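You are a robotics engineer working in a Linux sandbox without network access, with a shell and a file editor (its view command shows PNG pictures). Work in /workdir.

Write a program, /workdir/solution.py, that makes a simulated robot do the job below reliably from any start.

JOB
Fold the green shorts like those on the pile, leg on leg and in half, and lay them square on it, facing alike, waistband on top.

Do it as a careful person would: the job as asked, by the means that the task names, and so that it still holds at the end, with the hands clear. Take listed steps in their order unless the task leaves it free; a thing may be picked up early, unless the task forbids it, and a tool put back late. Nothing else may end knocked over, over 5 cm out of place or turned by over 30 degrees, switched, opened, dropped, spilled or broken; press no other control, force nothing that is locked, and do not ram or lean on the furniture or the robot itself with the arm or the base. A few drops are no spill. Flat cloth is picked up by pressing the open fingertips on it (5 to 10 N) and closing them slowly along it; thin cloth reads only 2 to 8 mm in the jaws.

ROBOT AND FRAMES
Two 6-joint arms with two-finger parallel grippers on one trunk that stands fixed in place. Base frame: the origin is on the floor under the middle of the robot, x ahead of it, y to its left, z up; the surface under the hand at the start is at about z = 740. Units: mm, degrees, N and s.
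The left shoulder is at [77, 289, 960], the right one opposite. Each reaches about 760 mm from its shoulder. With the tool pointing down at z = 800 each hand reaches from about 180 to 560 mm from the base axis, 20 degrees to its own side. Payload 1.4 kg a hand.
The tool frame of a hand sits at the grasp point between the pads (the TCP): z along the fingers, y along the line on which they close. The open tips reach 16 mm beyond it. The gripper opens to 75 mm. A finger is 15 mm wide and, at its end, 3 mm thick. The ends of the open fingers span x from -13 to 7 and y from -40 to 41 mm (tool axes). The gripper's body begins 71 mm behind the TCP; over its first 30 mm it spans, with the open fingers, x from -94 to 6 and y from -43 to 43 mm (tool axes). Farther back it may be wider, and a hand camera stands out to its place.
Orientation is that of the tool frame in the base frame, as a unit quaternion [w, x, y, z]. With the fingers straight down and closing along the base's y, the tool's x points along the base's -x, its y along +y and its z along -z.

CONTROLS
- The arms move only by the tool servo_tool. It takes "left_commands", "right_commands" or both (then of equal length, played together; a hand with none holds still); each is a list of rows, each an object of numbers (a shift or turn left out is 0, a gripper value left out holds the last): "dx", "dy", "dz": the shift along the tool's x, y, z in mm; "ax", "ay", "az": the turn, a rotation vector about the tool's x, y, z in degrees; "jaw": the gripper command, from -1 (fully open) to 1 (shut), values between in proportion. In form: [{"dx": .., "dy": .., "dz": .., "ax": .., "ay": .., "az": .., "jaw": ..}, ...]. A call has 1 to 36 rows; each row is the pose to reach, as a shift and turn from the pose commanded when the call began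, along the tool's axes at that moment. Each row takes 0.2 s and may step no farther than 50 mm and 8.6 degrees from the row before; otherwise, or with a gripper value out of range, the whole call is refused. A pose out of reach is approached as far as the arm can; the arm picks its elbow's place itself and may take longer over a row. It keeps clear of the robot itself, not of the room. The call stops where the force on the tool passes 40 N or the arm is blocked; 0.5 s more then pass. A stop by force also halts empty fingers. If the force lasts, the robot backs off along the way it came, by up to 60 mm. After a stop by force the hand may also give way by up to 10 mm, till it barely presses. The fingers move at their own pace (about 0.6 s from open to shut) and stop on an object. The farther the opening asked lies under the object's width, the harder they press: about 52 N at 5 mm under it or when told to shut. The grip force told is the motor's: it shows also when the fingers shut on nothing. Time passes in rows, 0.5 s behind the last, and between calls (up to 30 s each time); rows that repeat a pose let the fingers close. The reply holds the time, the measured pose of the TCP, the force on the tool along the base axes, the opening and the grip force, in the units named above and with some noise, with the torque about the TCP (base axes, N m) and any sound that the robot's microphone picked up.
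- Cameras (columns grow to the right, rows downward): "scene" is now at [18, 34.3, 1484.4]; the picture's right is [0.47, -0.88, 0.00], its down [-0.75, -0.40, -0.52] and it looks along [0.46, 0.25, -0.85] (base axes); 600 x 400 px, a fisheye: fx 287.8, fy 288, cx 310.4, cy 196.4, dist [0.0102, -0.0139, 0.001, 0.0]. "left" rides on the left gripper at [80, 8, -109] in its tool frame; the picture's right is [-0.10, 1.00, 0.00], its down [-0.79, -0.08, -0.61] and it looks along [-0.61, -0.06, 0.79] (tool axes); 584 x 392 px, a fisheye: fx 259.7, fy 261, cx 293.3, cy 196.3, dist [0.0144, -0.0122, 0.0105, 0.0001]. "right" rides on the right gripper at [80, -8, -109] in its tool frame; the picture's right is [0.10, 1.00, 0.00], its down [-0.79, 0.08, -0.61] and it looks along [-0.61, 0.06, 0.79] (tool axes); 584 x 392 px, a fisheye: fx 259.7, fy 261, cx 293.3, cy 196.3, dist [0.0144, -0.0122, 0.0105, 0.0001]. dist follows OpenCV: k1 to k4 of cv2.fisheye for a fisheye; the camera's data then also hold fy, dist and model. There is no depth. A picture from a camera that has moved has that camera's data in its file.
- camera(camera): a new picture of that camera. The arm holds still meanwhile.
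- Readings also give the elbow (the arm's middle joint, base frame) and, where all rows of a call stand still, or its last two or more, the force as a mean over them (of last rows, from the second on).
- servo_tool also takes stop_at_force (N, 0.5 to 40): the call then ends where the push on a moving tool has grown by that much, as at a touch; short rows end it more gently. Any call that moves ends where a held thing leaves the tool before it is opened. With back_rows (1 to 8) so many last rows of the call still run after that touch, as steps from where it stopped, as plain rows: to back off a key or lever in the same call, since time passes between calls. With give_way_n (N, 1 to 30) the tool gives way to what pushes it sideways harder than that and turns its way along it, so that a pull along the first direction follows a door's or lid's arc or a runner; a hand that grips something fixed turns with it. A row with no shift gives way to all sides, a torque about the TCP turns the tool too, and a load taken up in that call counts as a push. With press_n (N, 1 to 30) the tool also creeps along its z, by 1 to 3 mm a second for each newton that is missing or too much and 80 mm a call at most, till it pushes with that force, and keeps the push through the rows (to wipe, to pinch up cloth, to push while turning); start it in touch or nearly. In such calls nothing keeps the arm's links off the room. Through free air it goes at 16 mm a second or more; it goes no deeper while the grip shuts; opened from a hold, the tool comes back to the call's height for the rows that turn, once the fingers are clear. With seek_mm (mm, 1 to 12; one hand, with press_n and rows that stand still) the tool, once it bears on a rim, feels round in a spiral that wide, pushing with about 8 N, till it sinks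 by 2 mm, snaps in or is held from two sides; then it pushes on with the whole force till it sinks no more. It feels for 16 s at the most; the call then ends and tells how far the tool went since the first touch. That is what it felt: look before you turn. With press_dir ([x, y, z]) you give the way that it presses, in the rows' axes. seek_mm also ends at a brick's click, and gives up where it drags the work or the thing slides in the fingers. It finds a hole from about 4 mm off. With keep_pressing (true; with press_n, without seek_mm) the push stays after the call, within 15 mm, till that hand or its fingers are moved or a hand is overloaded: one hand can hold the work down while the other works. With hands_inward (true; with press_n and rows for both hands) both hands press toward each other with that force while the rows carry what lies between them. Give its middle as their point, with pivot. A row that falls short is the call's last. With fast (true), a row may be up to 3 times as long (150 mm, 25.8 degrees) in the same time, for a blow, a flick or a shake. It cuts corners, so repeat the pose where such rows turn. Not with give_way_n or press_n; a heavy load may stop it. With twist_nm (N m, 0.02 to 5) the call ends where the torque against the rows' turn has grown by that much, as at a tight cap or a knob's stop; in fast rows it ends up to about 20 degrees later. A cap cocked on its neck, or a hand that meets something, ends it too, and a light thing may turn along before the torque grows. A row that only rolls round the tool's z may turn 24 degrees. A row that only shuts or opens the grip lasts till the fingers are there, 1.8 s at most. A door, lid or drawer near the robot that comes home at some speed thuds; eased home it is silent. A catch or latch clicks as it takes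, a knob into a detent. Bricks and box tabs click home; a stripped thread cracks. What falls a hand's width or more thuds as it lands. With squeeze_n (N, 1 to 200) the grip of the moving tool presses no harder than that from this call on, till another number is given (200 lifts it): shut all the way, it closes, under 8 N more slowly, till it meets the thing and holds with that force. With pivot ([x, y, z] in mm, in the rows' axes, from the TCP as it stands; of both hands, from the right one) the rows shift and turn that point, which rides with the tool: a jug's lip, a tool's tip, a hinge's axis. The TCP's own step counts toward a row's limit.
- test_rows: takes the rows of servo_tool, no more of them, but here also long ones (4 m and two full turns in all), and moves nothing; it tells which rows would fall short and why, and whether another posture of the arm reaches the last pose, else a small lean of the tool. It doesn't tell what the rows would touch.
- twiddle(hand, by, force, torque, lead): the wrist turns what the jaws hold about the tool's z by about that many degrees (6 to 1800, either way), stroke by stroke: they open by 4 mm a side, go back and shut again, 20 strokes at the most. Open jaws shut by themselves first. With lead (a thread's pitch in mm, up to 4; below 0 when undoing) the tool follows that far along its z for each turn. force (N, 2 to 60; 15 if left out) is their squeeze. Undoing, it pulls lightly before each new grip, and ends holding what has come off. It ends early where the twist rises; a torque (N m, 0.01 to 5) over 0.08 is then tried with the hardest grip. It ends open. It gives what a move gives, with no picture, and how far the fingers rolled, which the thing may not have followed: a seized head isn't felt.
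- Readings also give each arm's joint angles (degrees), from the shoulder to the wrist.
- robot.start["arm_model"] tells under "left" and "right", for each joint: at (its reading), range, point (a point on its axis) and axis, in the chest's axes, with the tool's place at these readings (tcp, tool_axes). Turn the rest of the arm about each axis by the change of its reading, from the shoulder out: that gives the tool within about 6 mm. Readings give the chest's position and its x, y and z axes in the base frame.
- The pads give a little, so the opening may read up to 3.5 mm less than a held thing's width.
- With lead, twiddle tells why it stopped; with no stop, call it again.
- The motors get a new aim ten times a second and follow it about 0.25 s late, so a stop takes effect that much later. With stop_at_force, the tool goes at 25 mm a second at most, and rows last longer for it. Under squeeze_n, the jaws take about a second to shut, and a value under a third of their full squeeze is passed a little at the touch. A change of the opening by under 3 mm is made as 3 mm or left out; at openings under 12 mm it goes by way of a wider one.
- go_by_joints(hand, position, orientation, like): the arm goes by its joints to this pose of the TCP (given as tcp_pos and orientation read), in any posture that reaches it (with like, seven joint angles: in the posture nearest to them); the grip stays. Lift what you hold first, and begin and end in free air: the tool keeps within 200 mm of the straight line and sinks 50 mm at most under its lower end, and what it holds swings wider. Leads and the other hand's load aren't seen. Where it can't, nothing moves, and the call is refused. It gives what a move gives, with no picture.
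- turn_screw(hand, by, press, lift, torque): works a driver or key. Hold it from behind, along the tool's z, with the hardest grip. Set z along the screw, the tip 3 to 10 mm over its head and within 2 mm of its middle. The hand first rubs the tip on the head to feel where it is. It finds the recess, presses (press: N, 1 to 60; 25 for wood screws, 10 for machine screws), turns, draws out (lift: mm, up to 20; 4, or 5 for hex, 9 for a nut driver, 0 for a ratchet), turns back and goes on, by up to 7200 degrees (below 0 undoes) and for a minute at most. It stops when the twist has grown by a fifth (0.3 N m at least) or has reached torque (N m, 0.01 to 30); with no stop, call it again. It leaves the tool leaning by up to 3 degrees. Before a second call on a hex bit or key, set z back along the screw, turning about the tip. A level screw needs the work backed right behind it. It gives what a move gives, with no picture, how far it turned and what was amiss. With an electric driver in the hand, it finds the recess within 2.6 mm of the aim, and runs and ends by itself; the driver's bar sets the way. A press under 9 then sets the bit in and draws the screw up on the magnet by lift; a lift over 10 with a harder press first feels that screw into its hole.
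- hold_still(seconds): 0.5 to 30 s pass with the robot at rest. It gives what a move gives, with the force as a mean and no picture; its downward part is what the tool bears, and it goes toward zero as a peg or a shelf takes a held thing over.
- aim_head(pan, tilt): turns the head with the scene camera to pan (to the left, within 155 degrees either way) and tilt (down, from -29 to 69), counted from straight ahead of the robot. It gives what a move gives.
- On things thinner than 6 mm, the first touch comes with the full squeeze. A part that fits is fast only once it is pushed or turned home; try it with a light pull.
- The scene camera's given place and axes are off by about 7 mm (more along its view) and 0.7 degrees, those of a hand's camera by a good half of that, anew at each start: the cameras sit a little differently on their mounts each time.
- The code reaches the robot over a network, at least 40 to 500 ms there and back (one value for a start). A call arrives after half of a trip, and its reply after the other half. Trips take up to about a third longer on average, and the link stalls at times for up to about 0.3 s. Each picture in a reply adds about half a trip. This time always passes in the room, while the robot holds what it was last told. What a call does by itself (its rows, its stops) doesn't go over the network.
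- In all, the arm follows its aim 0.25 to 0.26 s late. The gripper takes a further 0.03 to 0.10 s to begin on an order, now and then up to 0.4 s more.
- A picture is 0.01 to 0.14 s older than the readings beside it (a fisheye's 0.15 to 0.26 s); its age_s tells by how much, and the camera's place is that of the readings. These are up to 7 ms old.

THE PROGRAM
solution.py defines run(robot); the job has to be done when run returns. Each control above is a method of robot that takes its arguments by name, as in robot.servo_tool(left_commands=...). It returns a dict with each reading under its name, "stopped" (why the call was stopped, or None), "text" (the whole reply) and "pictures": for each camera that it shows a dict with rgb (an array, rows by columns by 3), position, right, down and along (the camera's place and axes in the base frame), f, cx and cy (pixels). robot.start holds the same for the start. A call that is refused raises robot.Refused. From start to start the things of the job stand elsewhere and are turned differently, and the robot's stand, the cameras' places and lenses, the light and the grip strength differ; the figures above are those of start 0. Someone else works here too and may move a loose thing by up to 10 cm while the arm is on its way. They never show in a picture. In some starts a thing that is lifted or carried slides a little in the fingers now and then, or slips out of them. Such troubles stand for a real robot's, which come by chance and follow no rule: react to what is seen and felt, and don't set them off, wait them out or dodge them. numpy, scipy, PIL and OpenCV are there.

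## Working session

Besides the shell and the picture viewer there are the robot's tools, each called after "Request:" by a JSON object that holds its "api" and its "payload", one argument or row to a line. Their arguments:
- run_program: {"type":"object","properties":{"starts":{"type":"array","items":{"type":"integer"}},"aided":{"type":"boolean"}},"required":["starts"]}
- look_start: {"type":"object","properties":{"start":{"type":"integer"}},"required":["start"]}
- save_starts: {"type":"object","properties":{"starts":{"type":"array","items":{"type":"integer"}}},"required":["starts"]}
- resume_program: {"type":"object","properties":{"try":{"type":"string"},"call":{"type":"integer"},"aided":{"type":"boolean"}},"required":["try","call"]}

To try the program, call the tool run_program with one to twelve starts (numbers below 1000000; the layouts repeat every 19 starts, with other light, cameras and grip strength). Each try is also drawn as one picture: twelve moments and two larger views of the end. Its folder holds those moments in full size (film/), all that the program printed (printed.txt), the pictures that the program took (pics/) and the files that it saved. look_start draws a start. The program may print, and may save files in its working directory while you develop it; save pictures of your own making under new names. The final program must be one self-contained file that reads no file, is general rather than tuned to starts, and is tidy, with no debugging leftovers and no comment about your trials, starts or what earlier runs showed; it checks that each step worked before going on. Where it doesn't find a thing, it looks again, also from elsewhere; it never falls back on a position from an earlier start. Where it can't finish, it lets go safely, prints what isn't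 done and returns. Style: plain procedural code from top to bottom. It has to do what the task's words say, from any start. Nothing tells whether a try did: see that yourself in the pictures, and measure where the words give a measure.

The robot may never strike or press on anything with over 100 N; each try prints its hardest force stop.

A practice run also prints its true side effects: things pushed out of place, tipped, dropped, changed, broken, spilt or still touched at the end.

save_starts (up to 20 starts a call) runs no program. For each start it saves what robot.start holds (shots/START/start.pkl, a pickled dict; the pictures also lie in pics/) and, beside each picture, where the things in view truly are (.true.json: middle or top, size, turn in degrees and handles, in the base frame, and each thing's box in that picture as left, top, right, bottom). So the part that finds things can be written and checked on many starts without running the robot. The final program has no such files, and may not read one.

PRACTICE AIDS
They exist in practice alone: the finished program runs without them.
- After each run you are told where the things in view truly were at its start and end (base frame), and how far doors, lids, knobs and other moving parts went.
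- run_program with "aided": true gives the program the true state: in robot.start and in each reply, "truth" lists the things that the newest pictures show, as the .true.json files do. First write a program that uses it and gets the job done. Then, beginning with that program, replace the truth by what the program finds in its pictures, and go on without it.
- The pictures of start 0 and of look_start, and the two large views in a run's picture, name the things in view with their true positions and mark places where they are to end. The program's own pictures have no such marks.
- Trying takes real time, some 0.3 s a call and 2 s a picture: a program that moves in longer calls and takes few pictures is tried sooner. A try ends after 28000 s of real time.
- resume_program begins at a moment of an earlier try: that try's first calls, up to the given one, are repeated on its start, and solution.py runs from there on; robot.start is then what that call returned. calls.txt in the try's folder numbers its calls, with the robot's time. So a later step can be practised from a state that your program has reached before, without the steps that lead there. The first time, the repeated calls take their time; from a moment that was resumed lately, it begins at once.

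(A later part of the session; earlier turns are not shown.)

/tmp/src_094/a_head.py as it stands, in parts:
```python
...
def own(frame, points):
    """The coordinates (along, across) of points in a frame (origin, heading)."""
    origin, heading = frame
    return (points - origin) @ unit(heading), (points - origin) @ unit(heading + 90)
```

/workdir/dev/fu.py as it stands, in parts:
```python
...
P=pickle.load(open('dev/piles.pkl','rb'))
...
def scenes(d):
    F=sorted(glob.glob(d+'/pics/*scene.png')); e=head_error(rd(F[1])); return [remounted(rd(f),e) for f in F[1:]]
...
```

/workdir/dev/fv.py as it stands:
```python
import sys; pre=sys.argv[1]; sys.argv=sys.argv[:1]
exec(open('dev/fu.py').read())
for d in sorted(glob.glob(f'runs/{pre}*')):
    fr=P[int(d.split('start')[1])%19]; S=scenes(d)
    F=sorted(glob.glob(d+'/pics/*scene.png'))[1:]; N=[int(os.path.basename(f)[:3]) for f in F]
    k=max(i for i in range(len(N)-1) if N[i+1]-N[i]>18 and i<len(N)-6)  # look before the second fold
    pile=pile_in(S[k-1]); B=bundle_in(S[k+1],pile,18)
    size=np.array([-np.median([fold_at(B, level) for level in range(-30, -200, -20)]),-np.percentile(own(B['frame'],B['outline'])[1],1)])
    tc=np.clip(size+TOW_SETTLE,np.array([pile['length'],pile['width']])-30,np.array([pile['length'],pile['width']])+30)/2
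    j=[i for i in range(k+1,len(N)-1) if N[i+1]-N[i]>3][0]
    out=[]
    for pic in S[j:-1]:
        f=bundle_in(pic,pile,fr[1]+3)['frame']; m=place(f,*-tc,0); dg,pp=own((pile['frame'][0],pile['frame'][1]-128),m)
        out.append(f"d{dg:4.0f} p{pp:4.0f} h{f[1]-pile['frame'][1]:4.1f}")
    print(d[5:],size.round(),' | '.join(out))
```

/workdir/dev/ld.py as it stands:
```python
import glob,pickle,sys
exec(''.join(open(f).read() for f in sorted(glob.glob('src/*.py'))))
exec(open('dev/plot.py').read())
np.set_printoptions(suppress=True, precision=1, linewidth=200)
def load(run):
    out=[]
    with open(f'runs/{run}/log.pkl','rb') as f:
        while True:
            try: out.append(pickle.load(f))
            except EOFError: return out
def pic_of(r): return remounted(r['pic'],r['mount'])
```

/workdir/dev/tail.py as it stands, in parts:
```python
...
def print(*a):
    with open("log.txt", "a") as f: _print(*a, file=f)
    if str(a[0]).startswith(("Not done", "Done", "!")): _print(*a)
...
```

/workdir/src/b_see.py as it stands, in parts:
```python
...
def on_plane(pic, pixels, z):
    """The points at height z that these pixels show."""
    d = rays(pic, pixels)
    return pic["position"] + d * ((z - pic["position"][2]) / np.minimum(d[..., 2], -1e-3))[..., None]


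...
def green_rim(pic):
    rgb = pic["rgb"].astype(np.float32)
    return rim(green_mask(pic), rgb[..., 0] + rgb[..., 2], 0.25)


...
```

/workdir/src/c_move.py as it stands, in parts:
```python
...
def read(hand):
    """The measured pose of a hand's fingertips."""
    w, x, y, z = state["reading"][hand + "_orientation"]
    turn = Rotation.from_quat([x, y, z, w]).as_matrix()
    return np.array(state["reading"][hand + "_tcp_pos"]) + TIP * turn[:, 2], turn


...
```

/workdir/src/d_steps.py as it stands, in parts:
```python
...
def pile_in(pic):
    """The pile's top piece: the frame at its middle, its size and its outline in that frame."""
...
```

```bash
cd /workdir; cat src/c_move.py
```

```text
# ---------------------------------------------------------------- arms

def tool(yaw, lean=0., side=0.):
    """Fingers down and closing across the heading yaw, tipped toward it by lean and to its left by side."""
    angles = np.stack(np.broadcast_arrays(yaw, -np.asarray(lean), side), -1)
    return Rotation.from_euler("ZYX", angles, degrees=True).as_matrix() @ DOWN


def arm(hand, tips, turns):
    """For each pose of the fingertips: joint angles (nan out of reach), points on the joints' axes, and the axes."""
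    x, z = turns[..., 0], turns[..., 2]
    wrist = tips - (166.3 + TIP) * z - 44 * x
    azimuth = np.arctan2(*(wrist - FOOT[hand]).T[1::-1])
    out = np.stack([np.cos(azimuth), np.sin(azimuth), 0 * azimuth], 1)
    hinge = np.cross(UP, out)
    pitch = np.arctan2((z * out).sum(1), -z[:, 2])
    link = np.sin(pitch)[:, None] * out - np.cos(pitch)[:, None] * UP
    shoulder, knuckle = FOOT[hand] + 20 * out, wrist - 74 * link
    far, high = ((knuckle - shoulder) * out).sum(1), (knuckle - shoulder)[:, 2]
    span, upper, fore = np.hypot(far, high), 264., 252.24
    with np.errstate(invalid="ignore"):
        q2 = np.pi / 2 - np.arctan2(high, far) - np.arccos((upper ** 2 + span ** 2 - fore ** 2) / (2 * upper * span))
        q3 = np.radians(193.76) - np.arccos((upper ** 2 + fore ** 2 - span ** 2) / (2 * upper * fore))
    elbow = shoulder + upper * (np.sin(q2)[:, None] * out + np.cos(q2)[:, None] * UP)
    swivel = np.cross(hinge, link)
    angles = [azimuth * (-1 if hand == "left" else 1), q2, q3, np.pi - pitch - q2 - q3,
              np.pi / 2 + np.arcsin(np.clip((z * hinge).sum(1), -1, 1)),
              -np.arctan2((x * np.cross(z, swivel)).sum(1), (x * swivel).sum(1))]
    return (np.degrees(np.stack(angles, 1)), np.stack([FOOT[hand] + 0 * out, shoulder, elbow, knuckle, wrist, wrist], 1),
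            np.stack([UP + 0 * out, hinge, hinge, hinge, swivel, z], 1))


def reach(hand, tip, yaw, lean=0., side=0., free=(25, 60, 30)):
    """The pose (fingertips, orientation) in reach and clear of the plate and table that is nearest to the one asked."""
    grid = np.stack(np.meshgrid(*[np.linspace(-f, f, 2 * int(f / 2.5) + 1) for f in free]), -1).reshape(-1, 3)
    turns = tool(*(grid + [yaw, lean, side]).T)
    tip = np.asarray(tip, float)
    angles = arm(hand, tip, turns)[0]
    fault = np.nan_to_num(np.maximum(JOINT_RANGE[:, 0] - angles, angles - JOINT_RANGE[:, 1]), nan=300).clip(0).sum(1)
    for part, room in (((80, 0, -125), 50), ((-44, 0, -116), 70), ((-44, 0, -186), 60)):
        x, y, z = (tip + turns @ np.array(part, float)).T
        outside = np.stack([x - PLATE["front"] + 4, abs(y) - PLATE["side"] - 14, abs(z - PLATE["top"] + 38) - 33], 1)
        fault += (room - np.linalg.norm(outside.clip(0), axis=1)).clip(0) + (TABLE + 38 - z).clip(0)
    return tip, turns[np.argmin(10 * fault + ((grid / np.maximum(free, 1)) ** 2).sum(1))]


def reachable(hand, pose):
    """The pose, tipped where the arm could not take it."""
    angles = arm(hand, pose[0], pose[1][None])[0][0]
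    if (abs(angles - JOINT_RANGE.mean(1)) < np.ptp(JOINT_RANGE, axis=1) / 2 + 5).all():
        return pose
    return reach(hand, pose[0], *Rotation.from_matrix(pose[1] @ DOWN).as_euler("ZYX", degrees=True) * [1, -1, 1])


def raised(pose, height):
    return pose[0] + height * UP, pose[1]


def pushing(hand, pose, force):
    """The command with which the soft arm pushes down with this force when it rests at the pose."""
    tip, turn = pose
    _, (points,), (axes,) = arm(hand, tip, turn[None])
    give = np.nan_to_num((axes * np.cross(tip - points, -force * UP)).sum(1)) / JOINT_STIFFNESS
    return tip + give @ np.nan_to_num(np.cross(axes, tip - points)), Rotation.from_rotvec(give @ axes).as_matrix() @ turn


def read(hand):
    """The measured pose of a hand's fingertips."""
    w, x, y, z = state["reading"][hand + "_orientation"]
    turn = Rotation.from_quat([x, y, z, w]).as_matrix()
    return np.array(state["reading"][hand + "_tcp_pos"]) + TIP * turn[:, 2], turn


def holds(hand):
    """Whether there is cloth between the shut fingers."""
    return 1.5 < state["reading"][hand + "_width"] < 25


def send(rows, **options):
    """Plays each hand's rows. Returns whether they all ran; if not, the hands go on from where they stand."""
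    reply = state["reading"] = state["robot"].servo_tool(**{hand + "_commands": rows[hand] for hand in rows}, **options)
    if reply["stopped"] or "out of reach" in reply["text"]:
        state["aim"].update({hand: read(hand) for hand in rows})
        state["adrift"] |= set() if reply["stopped"] else set(rows)
        return False
    return True


def move(ways, step=30., jaw=None, skips=8, **options):
    """Takes the hands together through their lists of poses, past a few out of reach. Returns whether they got to the end."""
    ways = {hand: [state["aim"][hand], *[reachable(hand, pose) for pose in way]] for hand, way in ways.items()}
    poses = {hand: [] for hand in ways}
    for legs in zip(*[zip(way, way[1:]) for way in ways.values()]):
        turns = [Rotation.from_matrix(a[1].T @ b[1]).as_rotvec() for a, b in legs]
        count = int(max(1, *[np.ceil(np.linalg.norm(b[0] - a[0]) / step) for a, b in legs],
                        *[np.ceil(np.degrees(np.linalg.norm(turn)) / 8) for turn in turns]))
        for hand, (a, b), turn in zip(ways, legs, turns):
            poses[hand] += [(a[0] + f * (b[0] - a[0]), a[1] @ Rotation.from_rotvec(f * turn).as_matrix())
                            for f in np.arange(1, count + 1) / count]
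    while any(poses.values()):
        commands = {}
        for hand in ways:
            tip0, turn0 = state["aim"][hand]
            rows = commands[hand] = []
            for tip, turn in poses[hand][:36]:
                shift = turn0.T @ (tip - TIP * turn[:, 2] - tip0 + TIP * turn0[:, 2])
                twist = Rotation.from_matrix(turn0.T @ turn).as_rotvec(degrees=True)
                rows.append(dict(zip(("dx", "dy", "dz", "ax", "ay", "az"), map(float, [*shift, *twist]))))
                if jaw is not None:
                    rows[-1]["jaw"] = float(1 - 2 * jaw / 75)
        if not send(commands, **options):
            row = re.search(r"row (\d+)[^\n]*(short by|left the tool)", state["reading"]["text"])
            rest = {hand: poses[hand][int(row[1]):] if row else [] for hand in ways}
            return skips > 0 and any(rest.values()) and move(rest, step, jaw, skips - 1, **options)
        for hand in ways:
            state["aim"][hand], poses[hand] = poses[hand][:36][-1], poses[hand][36:]
    return True


def set_jaws(hands, opening):
    move({hand: [state["aim"][hand]] for hand in hands}, jaw=opening, squeeze_n=45)


def swing(poses, jaw=None):
    """Takes empty hands to these poses, each on an arc round its arm's foot."""
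    ways = {}
    for hand, pose in poses.items():
        ends = []
        for tip, turn in (state["aim"][hand], pose):
            azimuth = heading_of(tip - FOOT[hand])
            ends.append((np.array([azimuth, np.linalg.norm((tip - FOOT[hand])[:2]), tip[2]]), tool(azimuth).T @ turn))
        (start, first), (end, last) = ends
        twist = Rotation.from_matrix(first.T @ last).as_rotvec()
        count = int(abs(end[0] - start[0]) / 12) + 1
        ways[hand] = []
        for f in np.linspace(0, 1, count + 1)[1:]:
            azimuth, radius, z = start + f * (end - start)
            turn = tool(azimuth) @ first @ Rotation.from_rotvec(f * twist).as_matrix()
            ways[hand].append((place((FOOT[hand], azimuth), radius, 0, z), turn))
    count = max(map(len, ways.values()))
    if not move({hand: way + way[-1:] * (count - len(way)) for hand, way in ways.items()}, step=48, jaw=jaw):
        raise Failed("an arm was held up on its way")


def park(*hands):
    """Swings the hands, opened, out of the head camera's view. An arm that has fallen short is set there anew."""
    low = [hand for hand in hands if state["aim"][hand][0][2] < TABLE + 45]
    move({hand: [raised(state["aim"][hand], 70)] for hand in low})
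    poses = {hand: (np.array([90., s * 590, 1000.]), tool(s * 75.)) for hand, s in zip(HANDS, (1, -1)) if hand in hands}
    swing(poses, jaw=75)
    for hand in state["adrift"] & set(hands):
        tip, turn = poses[hand]
        state["reading"] = state["robot"].go_by_joints(
            hand=hand, position=(tip - TIP * turn[:, 2]).tolist(),
            orientation=np.roll(Rotation.from_matrix(turn).as_quat(), 1).tolist(), like=list(state["reading"][hand + "_joint angles"]))
        state["adrift"].remove(hand)


def look(camera):
    return remounted(state["robot"].camera(camera=camera)["pictures"][camera], state["mount"][camera])


def calibrate(hand):
    """Finds how the camera of an open hand sits, unless that is known."""
    if not state["mount"][hand].any():
        error = hand_error(look(hand), read(hand))
        state["mount"][hand] = np.zeros(6) if error is None else error


def press(poses, opening, force=9):
    """Presses open fingertips on the cloth and rolls each hand till both tips bear. Returns the levelled poses."""
    poses = dict(poses)
    move({hand: [(tip + 30 * UP + 12 * unit(heading_of(tip - FOOT[hand]) + 90), turn), (tip + 25 * UP, turn)]
          for hand, (tip, turn) in poses.items()}, step=45, jaw=opening)
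    stride, last = dict.fromkeys(poses, 3.), dict.fromkeys(poses, 0.)
    for _ in range(5):
        move({hand: [pushing(hand, pose, force)] for hand, pose in poses.items()}, step=15)
        level = True
        for hand, (tip, turn) in poses.items():
            moment = read(hand)[1][:, 0] @ state["reading"][hand + "_moment"]
            share = np.clip(moment / (max(state["reading"][hand + "_force"][2], 4) * opening / 2000), -1, 1)
            if abs(share) > 0.5 and stride[hand] > 1:
                stride[hand] /= 2 if share * last[hand] < 0 else 1
                poses[hand] = tip, turn @ Rotation.from_euler("x", share * stride[hand], degrees=True).as_matrix()
                level, last[hand] = False, share
        if level:
            break
    return poses


def lift_off(poses):
    move({hand: [pose, raised(pose, 35)] for hand, pose in poses.items()}, step=45)


def shut(poses):
    """Shuts pressed fingertips slowly and takes the pressure off the table."""
    rows = [{"jaw": float(1 - 2 * width / 75)} for width in np.arange(state["reading"][[*poses][0] + "_width"] - 5, 16, -5)]
    if rows and not send(dict.fromkeys(poses, rows), squeeze_n=45):
        move({hand: [pushing(hand, pose, 9)] for hand, pose in poses.items()}, step=15)
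    set_jaws(poses, 0)
    move({hand: [pose] for hand, pose in poses.items()}, jaw=0, squeeze_n=200)


def reopen(poses, opening):
    """Undoes a pinch: presses down again and opens the fingertips along the cloth."""
    move({hand: [pushing(hand, pose, 9)] for hand, pose in poses.items()}, step=15)
    set_jaws(poses, opening)


def pinch(poses, opening, miss_of, within):
    """Pinches up the cloth at the poses; miss_of(hand) tells by how much pressed fingertips miss their spot."""
    for attempt in range(6):
        poses = press(poses, opening)
        misses = {hand: miss_of(hand) for hand in poses}
        if attempt >= 3 or max(map(np.linalg.norm, misses.values())) < within:
            shut(poses)
            if all(map(holds, poses)):
                return True
            reopen(poses, opening)
        lift_off(poses)
        poses = {hand: (tip + misses[hand], turn) for hand, (tip, turn) in poses.items()}
    return False


def let_go(sweeps):
    """Opens the hands, which lie on a fold, and draws each out of it along its sweep and up."""
    set_jaws(sweeps, 36)
    aims = {hand: state["aim"][hand] for hand in sweeps}
    move({hand: [(tip + sweeps[hand], turn), (tip + sweeps[hand] + 90 * UP, turn)] for hand, (tip, turn) in aims.items()})


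def draw(hand, spot, shift, yaw, opening):
    """Presses the fingertips lightly on the cloth and draws it along the table."""
    start, end = (reach(hand, point, yaw, free=(40, 45, 0)) for point in (spot, spot + shift))
    swing({hand: raised(start, 60)}, jaw=opening)
    move({hand: [raised(start, 20), pushing(hand, start, 5), pushing(hand, end, 5)]}, step=18)
    lift_off({hand: (read(hand)[0], end[1])})


def pat(hand, spots, yaw):
    """Presses the folds flat at these spots with the fingertips a little apart; leaves out those beyond reach."""
    poses = [reach(hand, spot, yaw, free=(40, 50, 0)) for spot in spots if np.linalg.norm((spot - FOOT[hand])[:2]) < LEFT_REACH]
    if poses:
        swing({hand: raised(poses[0], 70)}, jaw=16)
        move({hand: [way for pose in poses
                     for way in (raised(pose, 45), raised(pose, 15), pose, *[pushing(hand, pose, 13)] * 2, raised(pose, 45))]})
```

```bash
cd /workdir; cat > dev/h3.py <<'E'
import sys; pre=sys.argv[1]; sys.argv=sys.argv[:1]
exec(open('dev/fu.py').read())
for d in sorted(sum([glob.glob(f'runs/{p}*') for p in pre.split(',')],[])):
    fr=P[int(d.split('start')[1])%19]; S=scenes(d)
    F=sorted(glob.glob(d+'/pics/*scene.png'))[1:]; N=[int(os.path.basename(f)[:3]) for f in F]
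    k=max(i for i in range(len(N)-1) if N[i+1]-N[i]>18 and i<len(N)-6)
    pile=pile_in(S[k-1]); pic=S[-1]
    o=own(fr,pile['frame'][0])
    s=f"{d[5:]} pile {o[0]:.0f},{o[1]:.0f} {pile['frame'][1]-fr[1]:.1f} {pile['length']:.0f}x{pile['width']:.0f} "
    for z in (786,775,770):
        along,across=own(pile['frame'],on_plane(pic,green_rim(pic),z))
        b=np.array([np.percentile(sign * values, 98) - pile[size] / 2 - 7 for values, size in ((along, "length"), (across, "width")) for sign in (1, -1)])
        s+=f' | {b.round().astype(int)}'
    print(s)
E
python3 dev/h3.py 093,094; python3 dev/fu.py 094 6
```

```text
093_start157 pile 2,6 0.0 270x300  | [-11  17  15  -1] | [-1 11 11  8] | [ 4  8  9 12]
093_start159 pile 1,6 0.0 271x301  | [ -8  13 -17  -6] | [ -2  11 -24   6] | [  1  11 -27  11]
093_start161 pile 2,4 1.0 274x301  | [  6 -12  -9  -2] | [  8 -10 -20  13] | [  9  -9 -25  20]
093_start162 pile 3,4 0.5 273x302  | [ -3   1  12 -13] | [0 2 3 1] | [ 2  2 -2  8]
093_start163 pile 3,6 0.5 270x301  | [ 0  9 -6 -9] | [  8   6 -14   4] | [ 12   4 -17  10]
093_start164 pile 4,3 0.0 272x303  | [-20  30  21   4] | [-11  27  15  16] | [-7 25 12 21]
093_start165 pile 3,4 0.0 271x302  | [-7  6 10 -5] | [3 1 7 3] | [ 8 -2  6  6]
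093_start166 pile 1,6 0.5 270x301  | [ 5  2 -8 -2] | [ 13  -1 -14   9] | [ 17  -3 -17  14]
093_start167 pile 2,4 0.0 273x301  | [ -6   1  11 -18] | [-2  2  3 -5] | [-1  3 -1  1]
093_start168 pile 1,5 0.0 272x300  | [-12   3  32 -21] | [-7  3 23 -7] | [-6  3 19 -1]
093_start170 pile 2,3 0.0 272x303  | [ -7   5  21 -16] | [ 0  3 14 -5] | [ 2  2 12  0]
093_start180 pile 1,5 0.5 272x299  | [ 0 -7 13 -4] | [ 2 -5  3 12] | [ 3 -4 -2 19]
094_start209 pile 1,5 0.0 271x299  | [ -6   4  27 -26] | [  1   2  20 -14] | [ 3  1 16 -8]
094_start210 pile 2,3 1.0 272x301  | [-14  26  24  -6] | [-8 25 16  7] | [-5 24 12 13]
094_start211 pile 4,4 0.5 272x302  | [-14  11  28 -12] | [-6  7 20  0] | [-2  5 17  6]
094_start212 pile 2,6 0.5 271x299  | [-13   5  26  -5] | [-8  3 18  8] | [-5  3 15 14]
094_start213 pile 4,4 0.5 271x302  | [-7 12 20  2] | [-1 10 14 13] | [ 2  9 11 19]
094_start215 pile 3,3 0.0 271x301  | [-13  12  20 -15] | [-3  6 15 -5] | [ 2  4 13 -1]
094_start217 pile 2,4 0.5 272x301  | [ -4   5  22 -22] | [  4   2  16 -11] | [ 7  0 13 -5]
094_start218 pile 2,4 1.0 274x300  | [-4  5 35 -7] | [-1  7 25  9] | [ 0  8 21 15]
094_start219 pile 1,4 0.0 272x301  | [ -8   5  -4 -12] | [ -5   6 -14   3] | [ -3   7 -18   9]
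094_start221 pile 3,2 0.0 271x302  | [-6 12 -2 -8] | [ 3  7 -9  3] | [  7   6 -12   8]
094_start225 pile 2,4 0.0 272x301  | [-13  19 -10   1] | [ -9  19 -19  15] | [ -7  19 -24  22]
094_start226 pile 4,5 0.5 270x301  | [  6   8 -15   0] | [ 15   3 -20  10] | [ 20   1 -22  14]
094_start209 mid (-15,25) hems (83,-135) (49,-139) waist (142,-12) (128,-25) (129,154) seen a -142..144 c -128..181 edges [  3.  -2.   9. -19.] size [  1. -10.]
094_start210 mid (-35,17) hems (12,-153) (0,-164) waist (126,-38) (132,-8) (119,152) seen a -164..134 c -156..176 edges [-7. 20.  4.  5.] size [13.  9.]
094_start211 mid (-20,25) hems (66,-138) (44,-156) waist (133,-17) (130,-3) (117,173) seen a -145..142 c -146..182 edges [-6.  1. 15. -3.] size [-5. 12.]
094_start212 mid (-18,17) hems (79,-152) (58,-150) waist (129,-33) (129,-8) (120,152) seen a -144..133 c -150..180 edges [-10.  -0.   8.  -7.] size [-10.   1.]
094_start213 mid (-22,21) hems (38,-160) (30,-163) waist (132,-31) (140,-4) (119,163) seen a -148..143 c -160..175 edges [1. 4. 5. 5.] size [ 6. 10.]
094_start215 mid (-16,26) hems (82,-126) (51,-149) waist (132,-27) (132,-6) (120,164) seen a -144..141 c -142..177 edges [-7.  0.  5. -9.] size [-6. -4.]
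094_start217 mid (-12,22) hems (79,-146) (44,-146) waist (141,-14) (136,-34) (127,153) seen a -139..147 c -135..177 edges [  2.  -5.   4. -12.] size [-4. -8.]
094_start218 mid (-21,19) hems (60,-141) (36,-155) waist (144,-24) (137,-11) (121,167) seen a -148..145 c -157..189 edges [ 5.  4. 16. -3.] size [ 9. 13.]
094_start219 mid (-22,17) hems (58,-142) (33,-153) waist (130,-42) (125,-38) (128,145) seen a -147..134 c -146..162 edges [ -9.   3. -11.  -5.] size [ -6. -16.]
094_start221 mid (-9,14) hems (67,-161) (34,-160) waist (131,-30) (136,-33) (132,153) seen a -145..144 c -151..164 edges [-3.  1. -5.  2.] size [-1. -3.]
094_start225 mid (-27,7) hems (35,-157) (13,-162) waist (125,-57) (126,-50) (131,132) seen a -159..132 c -161..147 edges [ -8.  15. -25.   3.] size [  7. -22.]
094_start226 mid (2,7) hems (71,-162) (37,-177) waist (147,-51) (149,-41) (155,137) seen a -139..158 c -155..149 edges [ 16.  -5. -21.  18.] size [11. -3.]
[-17.9  18.1 126.5 153.7  -1.9   3.1   0.3  -2.1] [ 9.3  6.4 10.3 12.   7.6  7.4 13.3  9.8]
```

View /workdir/dev/a.png

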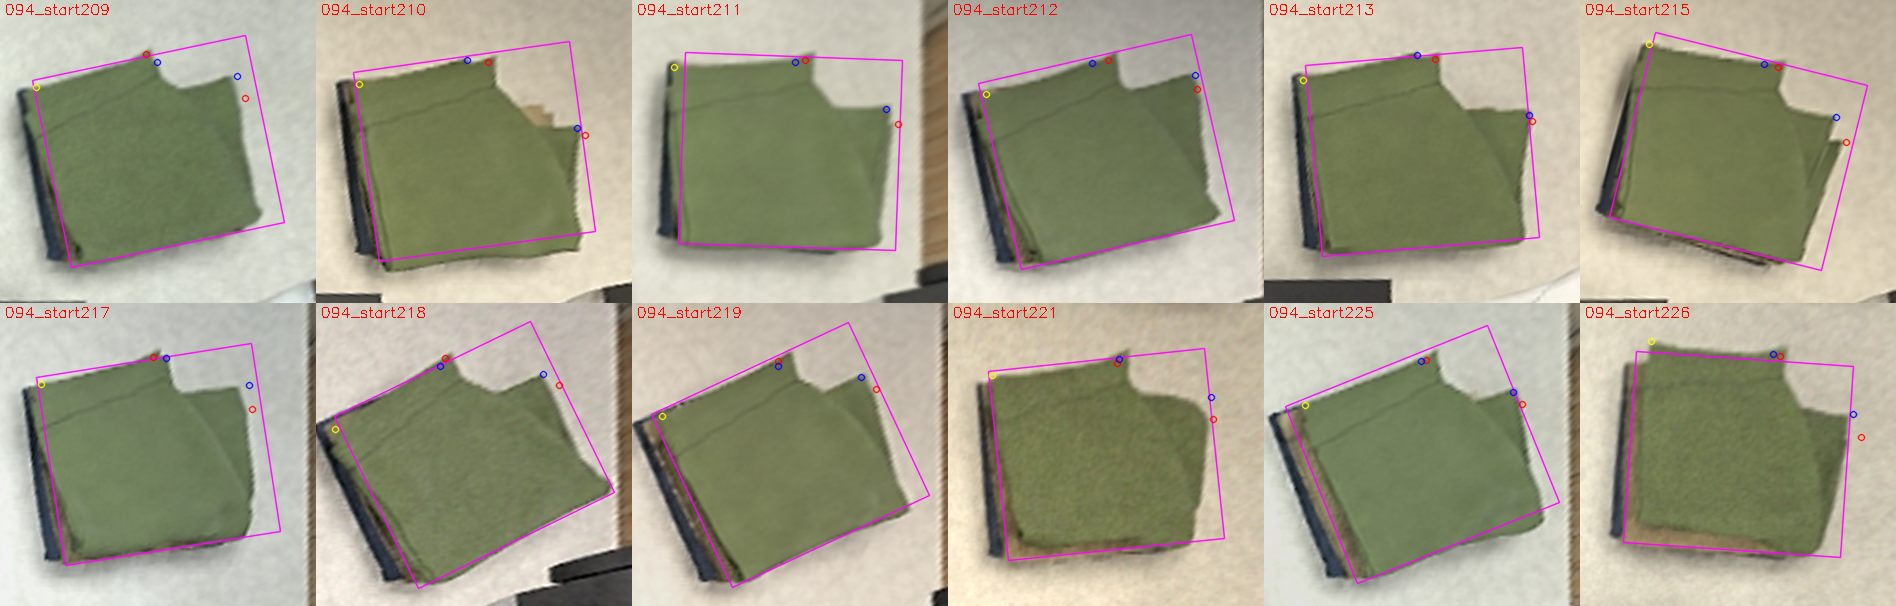

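```bash
cd /workdir; python3 dev/fv.py 094; cat dev/h2.py; cat dev/g6.py
```

```text
094_start209 [264. 312.] d-121 p -19 h-0.6 | d -17 p  -6 h 3.8 | d  -4 p  -9 h 1.6 | d  -3 p  -7 h 2.5 | d  -3 p  -6 h 3.2
094_start210 [272. 325.] d-155 p -12 h 7.4 | d -22 p  -1 h10.0 | d   6 p -11 h 3.9 | d   5 p -12 h 3.6
094_start211 [261. 323.] d-128 p -25 h 1.2 | d -14 p -14 h 3.8 | d  -1 p -13 h 5.4 | d  -1 p -13 h 5.1
094_start212 [261. 313.] d-160 p -17 h 4.8 | d -18 p -11 h 3.8 | d   2 p -13 h 3.1 | d   2 p -12 h 3.2
094_start213 [268. 322.] d-149 p  -9 h 1.6 | d -19 p  -6 h 5.6 | d  -1 p  -8 h 4.2 | d  -1 p  -8 h 4.2
094_start215 [261. 315.] d-133 p  -4 h 2.7 | d  -7 p -11 h 5.2 | d  -2 p -11 h 5.5 | d  -2 p -10 h 5.8
094_start217 [270. 310.] d-135 p  -9 h-15.0 | d -18 p  -5 h 4.4 | d  -6 p  -8 h 4.7 | d  -2 p  -8 h 5.0 | d  -2 p  -9 h 4.7
094_start218 [270. 315.] d-131 p -32 h 2.2 | d  -2 p  -8 h 3.4 | d  -2 p  -8 h 3.6
094_start219 [263. 313.] d-122 p -21 h-1.7 | d -20 p  -2 h 3.4 | d   7 p  -4 h 0.6 | d   6 p  -5 h 0.5
094_start221 [254. 314.] d-124 p  23 h 9.6 | d  -6 p  -2 h 3.9 | d  -5 p  -2 h 4.3 | d   1 p  -2 h 4.8 | d   0 p  -2 h 4.7
094_start225 [257. 314.] d-122 p -11 h-3.0 | d -16 p   9 h 2.9 | d -13 p   8 h 3.0 | d  16 p   4 h 0.1 | d  16 p   4 h-0.3
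094_start226 [257. 323.] d-118 p  26 h-3.3 | d -12 p  12 h-3.6 | d   1 p  13 h-3.0 | d   0 p  14 h-2.8
import sys; sys.argv.append('x')
exec(open('dev/g2.py').read())
S=[]
for r in D:
    L=r['L'][:r['k']+2]; L=[l for i,l in enumerate(L) if i==0 or np.linalg.norm(l['tip']-L[i-1]['tip'])>5]
    for i,(a,b) in enumerate(zip(L,L[1:])):
        path=[a['tip'],*[p for n,p in r['moves'] if a['n']<n<b['n']]]
        st=(heading_of(b['tip']-a['tip'])-(a['F'][1]+b['F'][1])/2+128+180)%360-180
        S.append(dict(d=r['d'],i=i,back=len(L)-2-i,a=a,b=b,path=path,st=st,left=np.linalg.norm((r['b']['tip']-(a['tip']+b['tip'])/2)[:2]),gp=np.array(own(a['F'],a['tip']))@unit(-38)[:2]))
pickle.dump(S,open('dev/h2.pkl','wb'))
def fit(sel,name,gp=False):
    f=lambda v:[s['b']['F'][1]-roll(s['a']['F'][1],s['path'],v[0]+(v[2]*(s['gp']+45) if gp else 0),v[1]) for s in sel]
    o=least_squares(f,[-128,235,0],x_scale=[5,30,.2],loss='soft_l1',f_scale=2); r0=np.array(f([-128,235,0]))
    print(f'{name:22s} n {len(sel):3d} st {np.mean([s["st"] for s in sel]):4.0f}±{np.std([s["st"] for s in sel]):2.0f} D {o.x[0]:.1f} A {o.x[1]:.0f} gp {o.x[2]:.2f} rms {np.sqrt((r0**2).mean()):.1f} (mean {r0.mean():.1f}) -> {np.std(o.fun):.1f}')
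for gp in (False,True):
    fit([s for s in S if s['i']==0],'first',gp)
    for lo,hi in ((450,900),(350,450),(270,350),(200,270),(120,200),(0,120)): fit([s for s in S if s['i']>0 and lo<=s['left']<hi],f'left {lo}-{hi}',gp)
    fit([s for s in S if s['i']>0 and s['left']>270],'far',gp)
exec(open('dev/ld.py').read())
A=load('090_start142'); L=[r for r in A if r['cam']=='scene' and r['stage']=='lay_on_pile']
pile=pile_in(pic_of([r for r in A if r['cam']=='scene' and r['stage']=='flatten_crease'][-1]))
it=iter(L[1:]); state['reading']=L[0]['reading']; cur=[L[0]]
def look(c): return pic_of(cur[0])
def tow(path,distance):
    r=next(it,cur[0]); cur[0]=r; state['reading']=r['reading']; k=int(np.ceil(len(path)/4))
    left=distance*(1-k/len(path)); print('tow',round(distance),path[-1][0].round(),round(path[-1][1],1),'left',round(left))
    return trailed(path[k-1][1],read('right')[0]-path[k-1][0]),left
_p=tow_plan
def tow_plan(*a): print('  plan',np.round(a[0],1),a[1].round(),a[3:]); return _p(*a)
def let_go(x): print('let go',x)
def park(x): pass
lay_on_pile(pile)
```

```bash
cd /workdir; ls runs/094_start225 | head; tail -45 runs/094_start225/calls.txt | cut -c1-330; ls runs/094_start225/pics | tail -24
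```

```text
calls.txt
film
film.png
pics
printed.txt
solution.py
91 222.8 s servo_tool
92 224.1 s servo_tool
93 225.8 s servo_tool
94 227.3 s servo_tool
95 230.0 s servo_tool
96 233.6 s servo_tool
97 235.4 s servo_tool
98 237.0 s servo_tool
99 242.2 s servo_tool
100 248.1 s servo_tool
101 249.5 s servo_tool
102 251.3 s servo_tool
103 257.1 s servo_tool
104 257.6 s camera
105 261.2 s servo_tool
106 261.7 s camera
107 265.1 s servo_tool
108 265.5 s camera
109 268.4 s servo_tool
110 268.9 s camera
111 271.1 s servo_tool
112 271.6 s camera
113 273.9 s servo_tool
114 274.3 s camera
115 276.1 s servo_tool
116 277.6 s servo_tool
117 279.2 s servo_tool
118 280.7 s servo_tool
119 281.1 s camera
120 282.8 s servo_tool
121 283.2 s camera
122 284.8 s servo_tool
123 285.3 s camera
124 287.0 s servo_tool
125 288.9 s servo_tool
126 291.5 s servo_tool
127 292.0 s camera
128 296.9 s servo_tool
129 305.0 s servo_tool
130 308.5 s servo_tool
131 311.9 s servo_tool
132 320.5 s servo_tool
133 322.7 s servo_tool
134 325.4 s servo_tool
135 325.9 s camera
106_scene.json
106_scene.png
132_scene.json
132_scene.png
134_scene.json
134_scene.png
136_scene.json
136_scene.png
138_scene.json
138_scene.png
140_scene.json
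140_scene.png
142_scene.json
142_scene.png
147_scene.json
147_scene.png
149_scene.json
149_scene.png
151_scene.json
151_scene.png
155_scene.json
155_scene.png
165_scene.json
165_scene.png
```

```bash
cd /workdir; cat dev/g1.py | head -50; cat dev/g2.py | head -40; cat dev/g11.py | head -40; cat dev/tail.py | head -80; cat dev/y4.py
```

```text
# blind stretch data
exec(open('dev/ld.py').read())
import ast
D=[]
for d in sorted(sum([glob.glob(f'runs/{p}*') for p in sys.argv[1].split(',')],[])):
    A=load(d[5:]); txt=open(d+'/log.txt').read(); txt=txt[txt.index('===== lay_on_pile'):txt.index('===== flatten_bundle')]
    T={t['name']:t for q in A for t in q['truth'] or []}
    b=max([t for k,t in T.items() if k.startswith('folded')],key=lambda t:t['centre'][2]); fr=(np.array(b['centre'],float)*[1,1,0],b['yaw']+90)
    pile=pile_in(pic_of([r for r in A if r['cam']=='scene' and r['stage']=='flatten_crease'][-1]))
    looks=[]
    for r in A:
        if r['cam']=='scene' and r['stage'] in ('lay_on_pile','flatten_bundle','check_result'):
            t=[t for t in r['truth'] if t['name']=='green shorts'][0]; Q=np.array([*t['own_corners'],t['neck'],*t['corners']],float)
            state['reading']=r['reading']; tw=heading_of(Q[4]-Q[2])-90; pic=pic_of(r); B=bundle_in(pic,pile,tw+3)
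            looks.append(dict(n=r['n'],stage=r['stage'],Q=Q,mid=np.array(t['centre'],float)*[1,1,0],tw=tw,tip=read('right')[0],turn=read('right')[1],F=B['frame'],P=B['outline'],
                              pic={k:v for k,v in pic.items() if k!='rgb'},pixels=rim(green_mask(pic),-tints(pic)[0],0.2)))
    moves=[(int(m[1]),np.array(m[2].split(),float)) for m in re.finditer(r'(\d+) servo t=\S+ \S+ R \[([^\]]*)\].* w=(\d\.\d|1\d\.\d) ',txt)]
    plans=[(float(m[1]),ast.literal_eval(m[2]),txt[:m.start()].count(' servo ')) for m in re.finditer(r'dist (\d+) end (\[.*\])',txt)]
    D.append(dict(d=d[5:],fr=fr,pile=pile,looks=looks,moves=moves,plans=plans))
pickle.dump(D,open('dev/g1.pkl','wb'))
exec(open('dev/ld.py').read())
D=pickle.load(open('dev/g1.pkl','rb'))
def reg(y,name,**X):
    A=np.array([np.ones(len(y)),*X.values()]).T; b=np.linalg.lstsq(A,y,rcond=None)[0]; res=y-A@b
    H=np.diag(A@np.linalg.pinv(A)); loo=np.sqrt(((res/(1-H))**2).mean())
    s=np.sqrt((res**2).sum()/(len(y)-A.shape[1])); se=s*np.sqrt(np.diag(np.linalg.inv(A.T@A)))
    print(f'{name:8s} sd {y.std(ddof=1):.2f} -> loo {loo:.2f}  c {b[0]:.2f}',' '.join(f'{k} {v:.2f}±{e:.2f}' for k,v,e in zip(X,b[1:],se[1:])))
    return res
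R=[]
for r in D:
    L=[l for l in r['looks'] if l['stage']=='lay_on_pile']; k=max(i for i in range(len(L)-1) if L[i+1]['n']-L[i]['n']>2)
    a,b=L[k],L[k+1]; r['a'],r['b'],r['e']=a,b,r['looks'][-1]; r['k']=k; r['L']=L
    r['path']=[a['tip'],*[p for n,p in r['moves'] if a['n']<n<b['n']]]
    i=sum(n<b['n'] for n,p in r['moves'])-1; r['plan']=[p for p in r['plans'] if p[2]==i][-1][1]
def roll(h,path,Dg=-128,A=235):
    for p,q in zip(path,path[1:]):
        for _ in range(6): h+=np.degrees((q-p)/6@unit(h+Dg+90)/A)
    return h
if __name__=='__main__' and len(sys.argv)<2:
  for r in D:
    a,b,fr=r['a'],r['b'],r['fr']
    ga,gb=np.array(own((a['mid'],a['tw']),a['tip'])),np.array(own((b['mid'],b['tw']),b['tip']))
    g0=np.array(own((r['L'][0]['mid'],r['L'][0]['tw']),r['L'][0]['tip']))
    tr=np.array(own((np.array(r['plan'][0]),fr[1]),b['tip']))
    print(f"{r['d']:13s} pile {fr[1]:4.0f} r {np.linalg.norm((b['tip']-FOOT['right'])[:2]):4.0f} grip {g0.round()} {ga.round()} change {(gb-ga).round()} track {tr.round()} h0 {a['tw']-fr[1]:5.1f} seen+{a['F'][1]-a['tw']:4.1f} h err {b['tw']-roll(a['F'][1],r['path']):5.1f} seen mid {np.round(own(a['F'],a['mid']))} end {np.round(own(fr,b['mid']))}")
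import sys; sys.argv.append('x')
exec(open('dev/g10.py').read().split("Y=dict(rigid")[0])
def size(r):
    B=dict(frame=r['L'][0]['F'],outline=r['L'][0]['P'])
    return np.array([-np.median([fold_at(B, level) for level in range(-30, -200, -20)]),-np.percentile(own(B['frame'],B['outline'])[1],1)])
def grip(r): 
    like=np.array([r['pile']['length'],r['pile']['width']]); return np.array(own(r['a']['F'],r['a']['tip']))+np.clip(size(r)+TOW_SETTLE,like-30,like+30)/2
def model_mid(r): return place((r['b']['tip'],roll(r['a']['F'][1],r['path'])),*-(grip(r)+TOW_STRETCH))
X['gp']=g(lambda r:grip(r)@unit(-38)[:2]); X['l1']=g(lambda r:size(r)[0])
Y=dict(box=g(lambda r:pp(r,boxc(r,r['e']))-pp(r,model_mid(r))), cen=g(lambda r:pp(r,r['e']['mid'])-pp(r,model_mid(r))))
Y['both']=(Y['box']+Y['cen'])/2
for name,y in Y.items():
    print('==',name,y.mean().round(1),y.std().round(1))
    for n in (2,3,4):
        for ks in sorted(itertools.combinations(X,n),key=lambda ks:loo(y,ks))[:2]: reg(y,name,**{k:X[k] for k in ks})
    print()
    reg(y,name,**{k:X[k] for k in ('last','hlast','far')}); reg(y,name,**{k:X[k] for k in ('last','hlast','far','gp')})
print({k:(X[k][X['far']<30].mean().round(1),X[k].std().round(1)) for k in ('last','hlast','far','gp','l1','w1')})
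print('box resid mean near',Y['box'][X['far']<30].mean(), 'model mid perp vs true pile',[round(pp(r,model_mid(r))) for r in D[-12:]])
print('final diag box',[round(dg(r,boxc(r,r['e']))) for r in D[-12:]],'perp',[round(pp(r,boxc(r,r['e']))) for r in D[-12:]])

# ---- development logging
import pickle as _pk, time as _tm
np.set_printoptions(suppress=True, precision=1, linewidth=200)
_LOG = []
_print = print
def print(*a):
    with open("log.txt", "a") as f: _print(*a, file=f)
    if str(a[0]).startswith(("Not done", "Done", "!")): _print(*a)
_MARKS = {}
_CALLS = [0]

class _Spy:
    def __init__(self, robot):
        self._r = robot; self.start = robot.start; self.Refused = robot.Refused; self.truth = {}
    def __getattr__(self, name):
        def call(**k):
            t = _tm.time()
            if _CALLS[0] not in _MARKS:
                _MARKS[_CALLS[0]] = (state.get("stage"), _pk.dumps(([], {k: v for k, v in state.items() if k not in ("robot", "reading")})))
                _pk.dump(_MARKS, open("marks.pkl", "wb"))
            try:
                r = getattr(self._r, name)(**k)
            except self._r.Refused as e:
                print("   REFUSED", name, e); raise
            _CALLS[0] += 1
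            if name == "camera":
                cam = k["camera"]
                _LOG.append(dict(n=_CALLS[0], stage=state.get("stage"), cam=cam, pic=r["pictures"][cam], truth=r.get("truth"), mount=state["mount"][cam].copy(),
                                 reading={a: b for a, b in state["reading"].items() if a not in ("pictures", "text", "truth", "arm_model")}))
                msg = ""
                for x in r.get("truth") or []:
                    d = {a: np.array(b).round().astype(int).tolist() for a, b in x.items() if a in ("own_corners", "neck", "top_z", "centre", "yaw")}
                    if self.truth.get(x["name"]) != d: msg += f"\n        TRUTH {x['name']} {d}"
                    self.truth[x["name"]] = d
                print(f"{_CALLS[0]:4d} look#{len(_LOG)-1} {cam}{msg}")
                with open("log.pkl", "ab") as f: _pk.dump(_LOG[-1], f)
            elif name != "aim_head":
                hs = [h for h in HANDS if h + "_commands" in k or k.get("hand") == h]
                old, state["reading"] = state["reading"], r
                out = []
                for h in hs:
                    p, R = read(h)
                    e = Rotation.from_matrix(R @ DOWN).as_euler("ZYX", degrees=True) * [1, -1, 1]
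                    out.append(f"{h[0].upper()} {p.round().astype(int)} {e.round().astype(int)} F={np.round(r[h+'_force']).astype(int)} M={R[:,0] @ r[h+'_moment']:.2f} w={r[h+'_width']} g={r[h+'_grip_force']:.0f}")
                state["reading"] = old
                odd = [l for l in r["text"].split("\n") if l and not l.startswith(("left_", "right_", "clock", "chest", "head", "left joints allow", "right joints allow"))]
                print(f"{_CALLS[0]:4d} {name[:5]} t={r['clock']} [{_tm.time()-t:.0f}s]", " | ".join(out), r["stopped"] or "", ("TEXT " + " ".join(odd)[:300]) if odd else "")
            return r
        return call

def _short(v):
    if isinstance(v, dict): return {k: _short(x) for k, x in v.items() if k not in ("outline", "rgb")}
    if isinstance(v, (tuple, list)): return [_short(x) for x in v]
    if isinstance(v, np.ndarray) and v.size > 9: return "."
    if isinstance(v, (np.ndarray, float, np.floating)): return np.round(v, 1).tolist()
    return v

def _trace(name, stage=False):
    f = globals()[name]
    def g(*a, **k):
        if stage:
            state["stage"] = name
            _MARKS[_CALLS[0]] = (name, _pk.dumps(([x for x in a if not callable(x)], {k: v for k, v in state.items() if k not in ("robot", "reading")})))
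            _pk.dump(_MARKS, open("marks.pkl", "wb"))
            print("=====", name, "after call", _CALLS[0])
        r = f(*a, **k)
        if name == "tow_plan": print("      plan from", _short(a), "dist", round(r[1]), "end", _short(r[0][-1]))
        elif not stage: print("     ", name, _short(r))
        return r
    globals()[name] = g

for _n in STAGES: _trace(_n, True)
for _n in TRACED: _trace(_n)
_run = run

def run(robot):
    spy = _Spy(robot)
    if RESUME is None:
        return _run(spy)
import os
_START = int(re.search(r"start(\d+)", os.getcwd()).group(1))
#VARIANTS#
globals().update(VARIANTS.get(_START, {}))
_get_ready = get_ready
def get_ready():
    print("V", VARIANTS.get(_START, {}))
    _get_ready()
_check_result = check_result
def check_result(pile):
    try:
        _check_result(pile)
    finally:
        h = pile["frame"][1]
        swing({"right": reach("right", place(pile["frame"], 40, 215, 850), h - 90, 35)})
        look("right")
        park("right")
_move = move
def move(ways, *a, **k):
    if globals().get("SNAP") and state.get("stage") == "lay_leg_on_leg" and len(ways) == 2 and len(ways["left"]) in (3, 6) and "jaw" not in k:
        for i in range(len(ways["left"])):
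            ok = _move({h: w[i:i + 1] for h, w in ways.items()}, *a, **k)
            look("scene")
        return ok
    return _move(ways, *a, **k)
```

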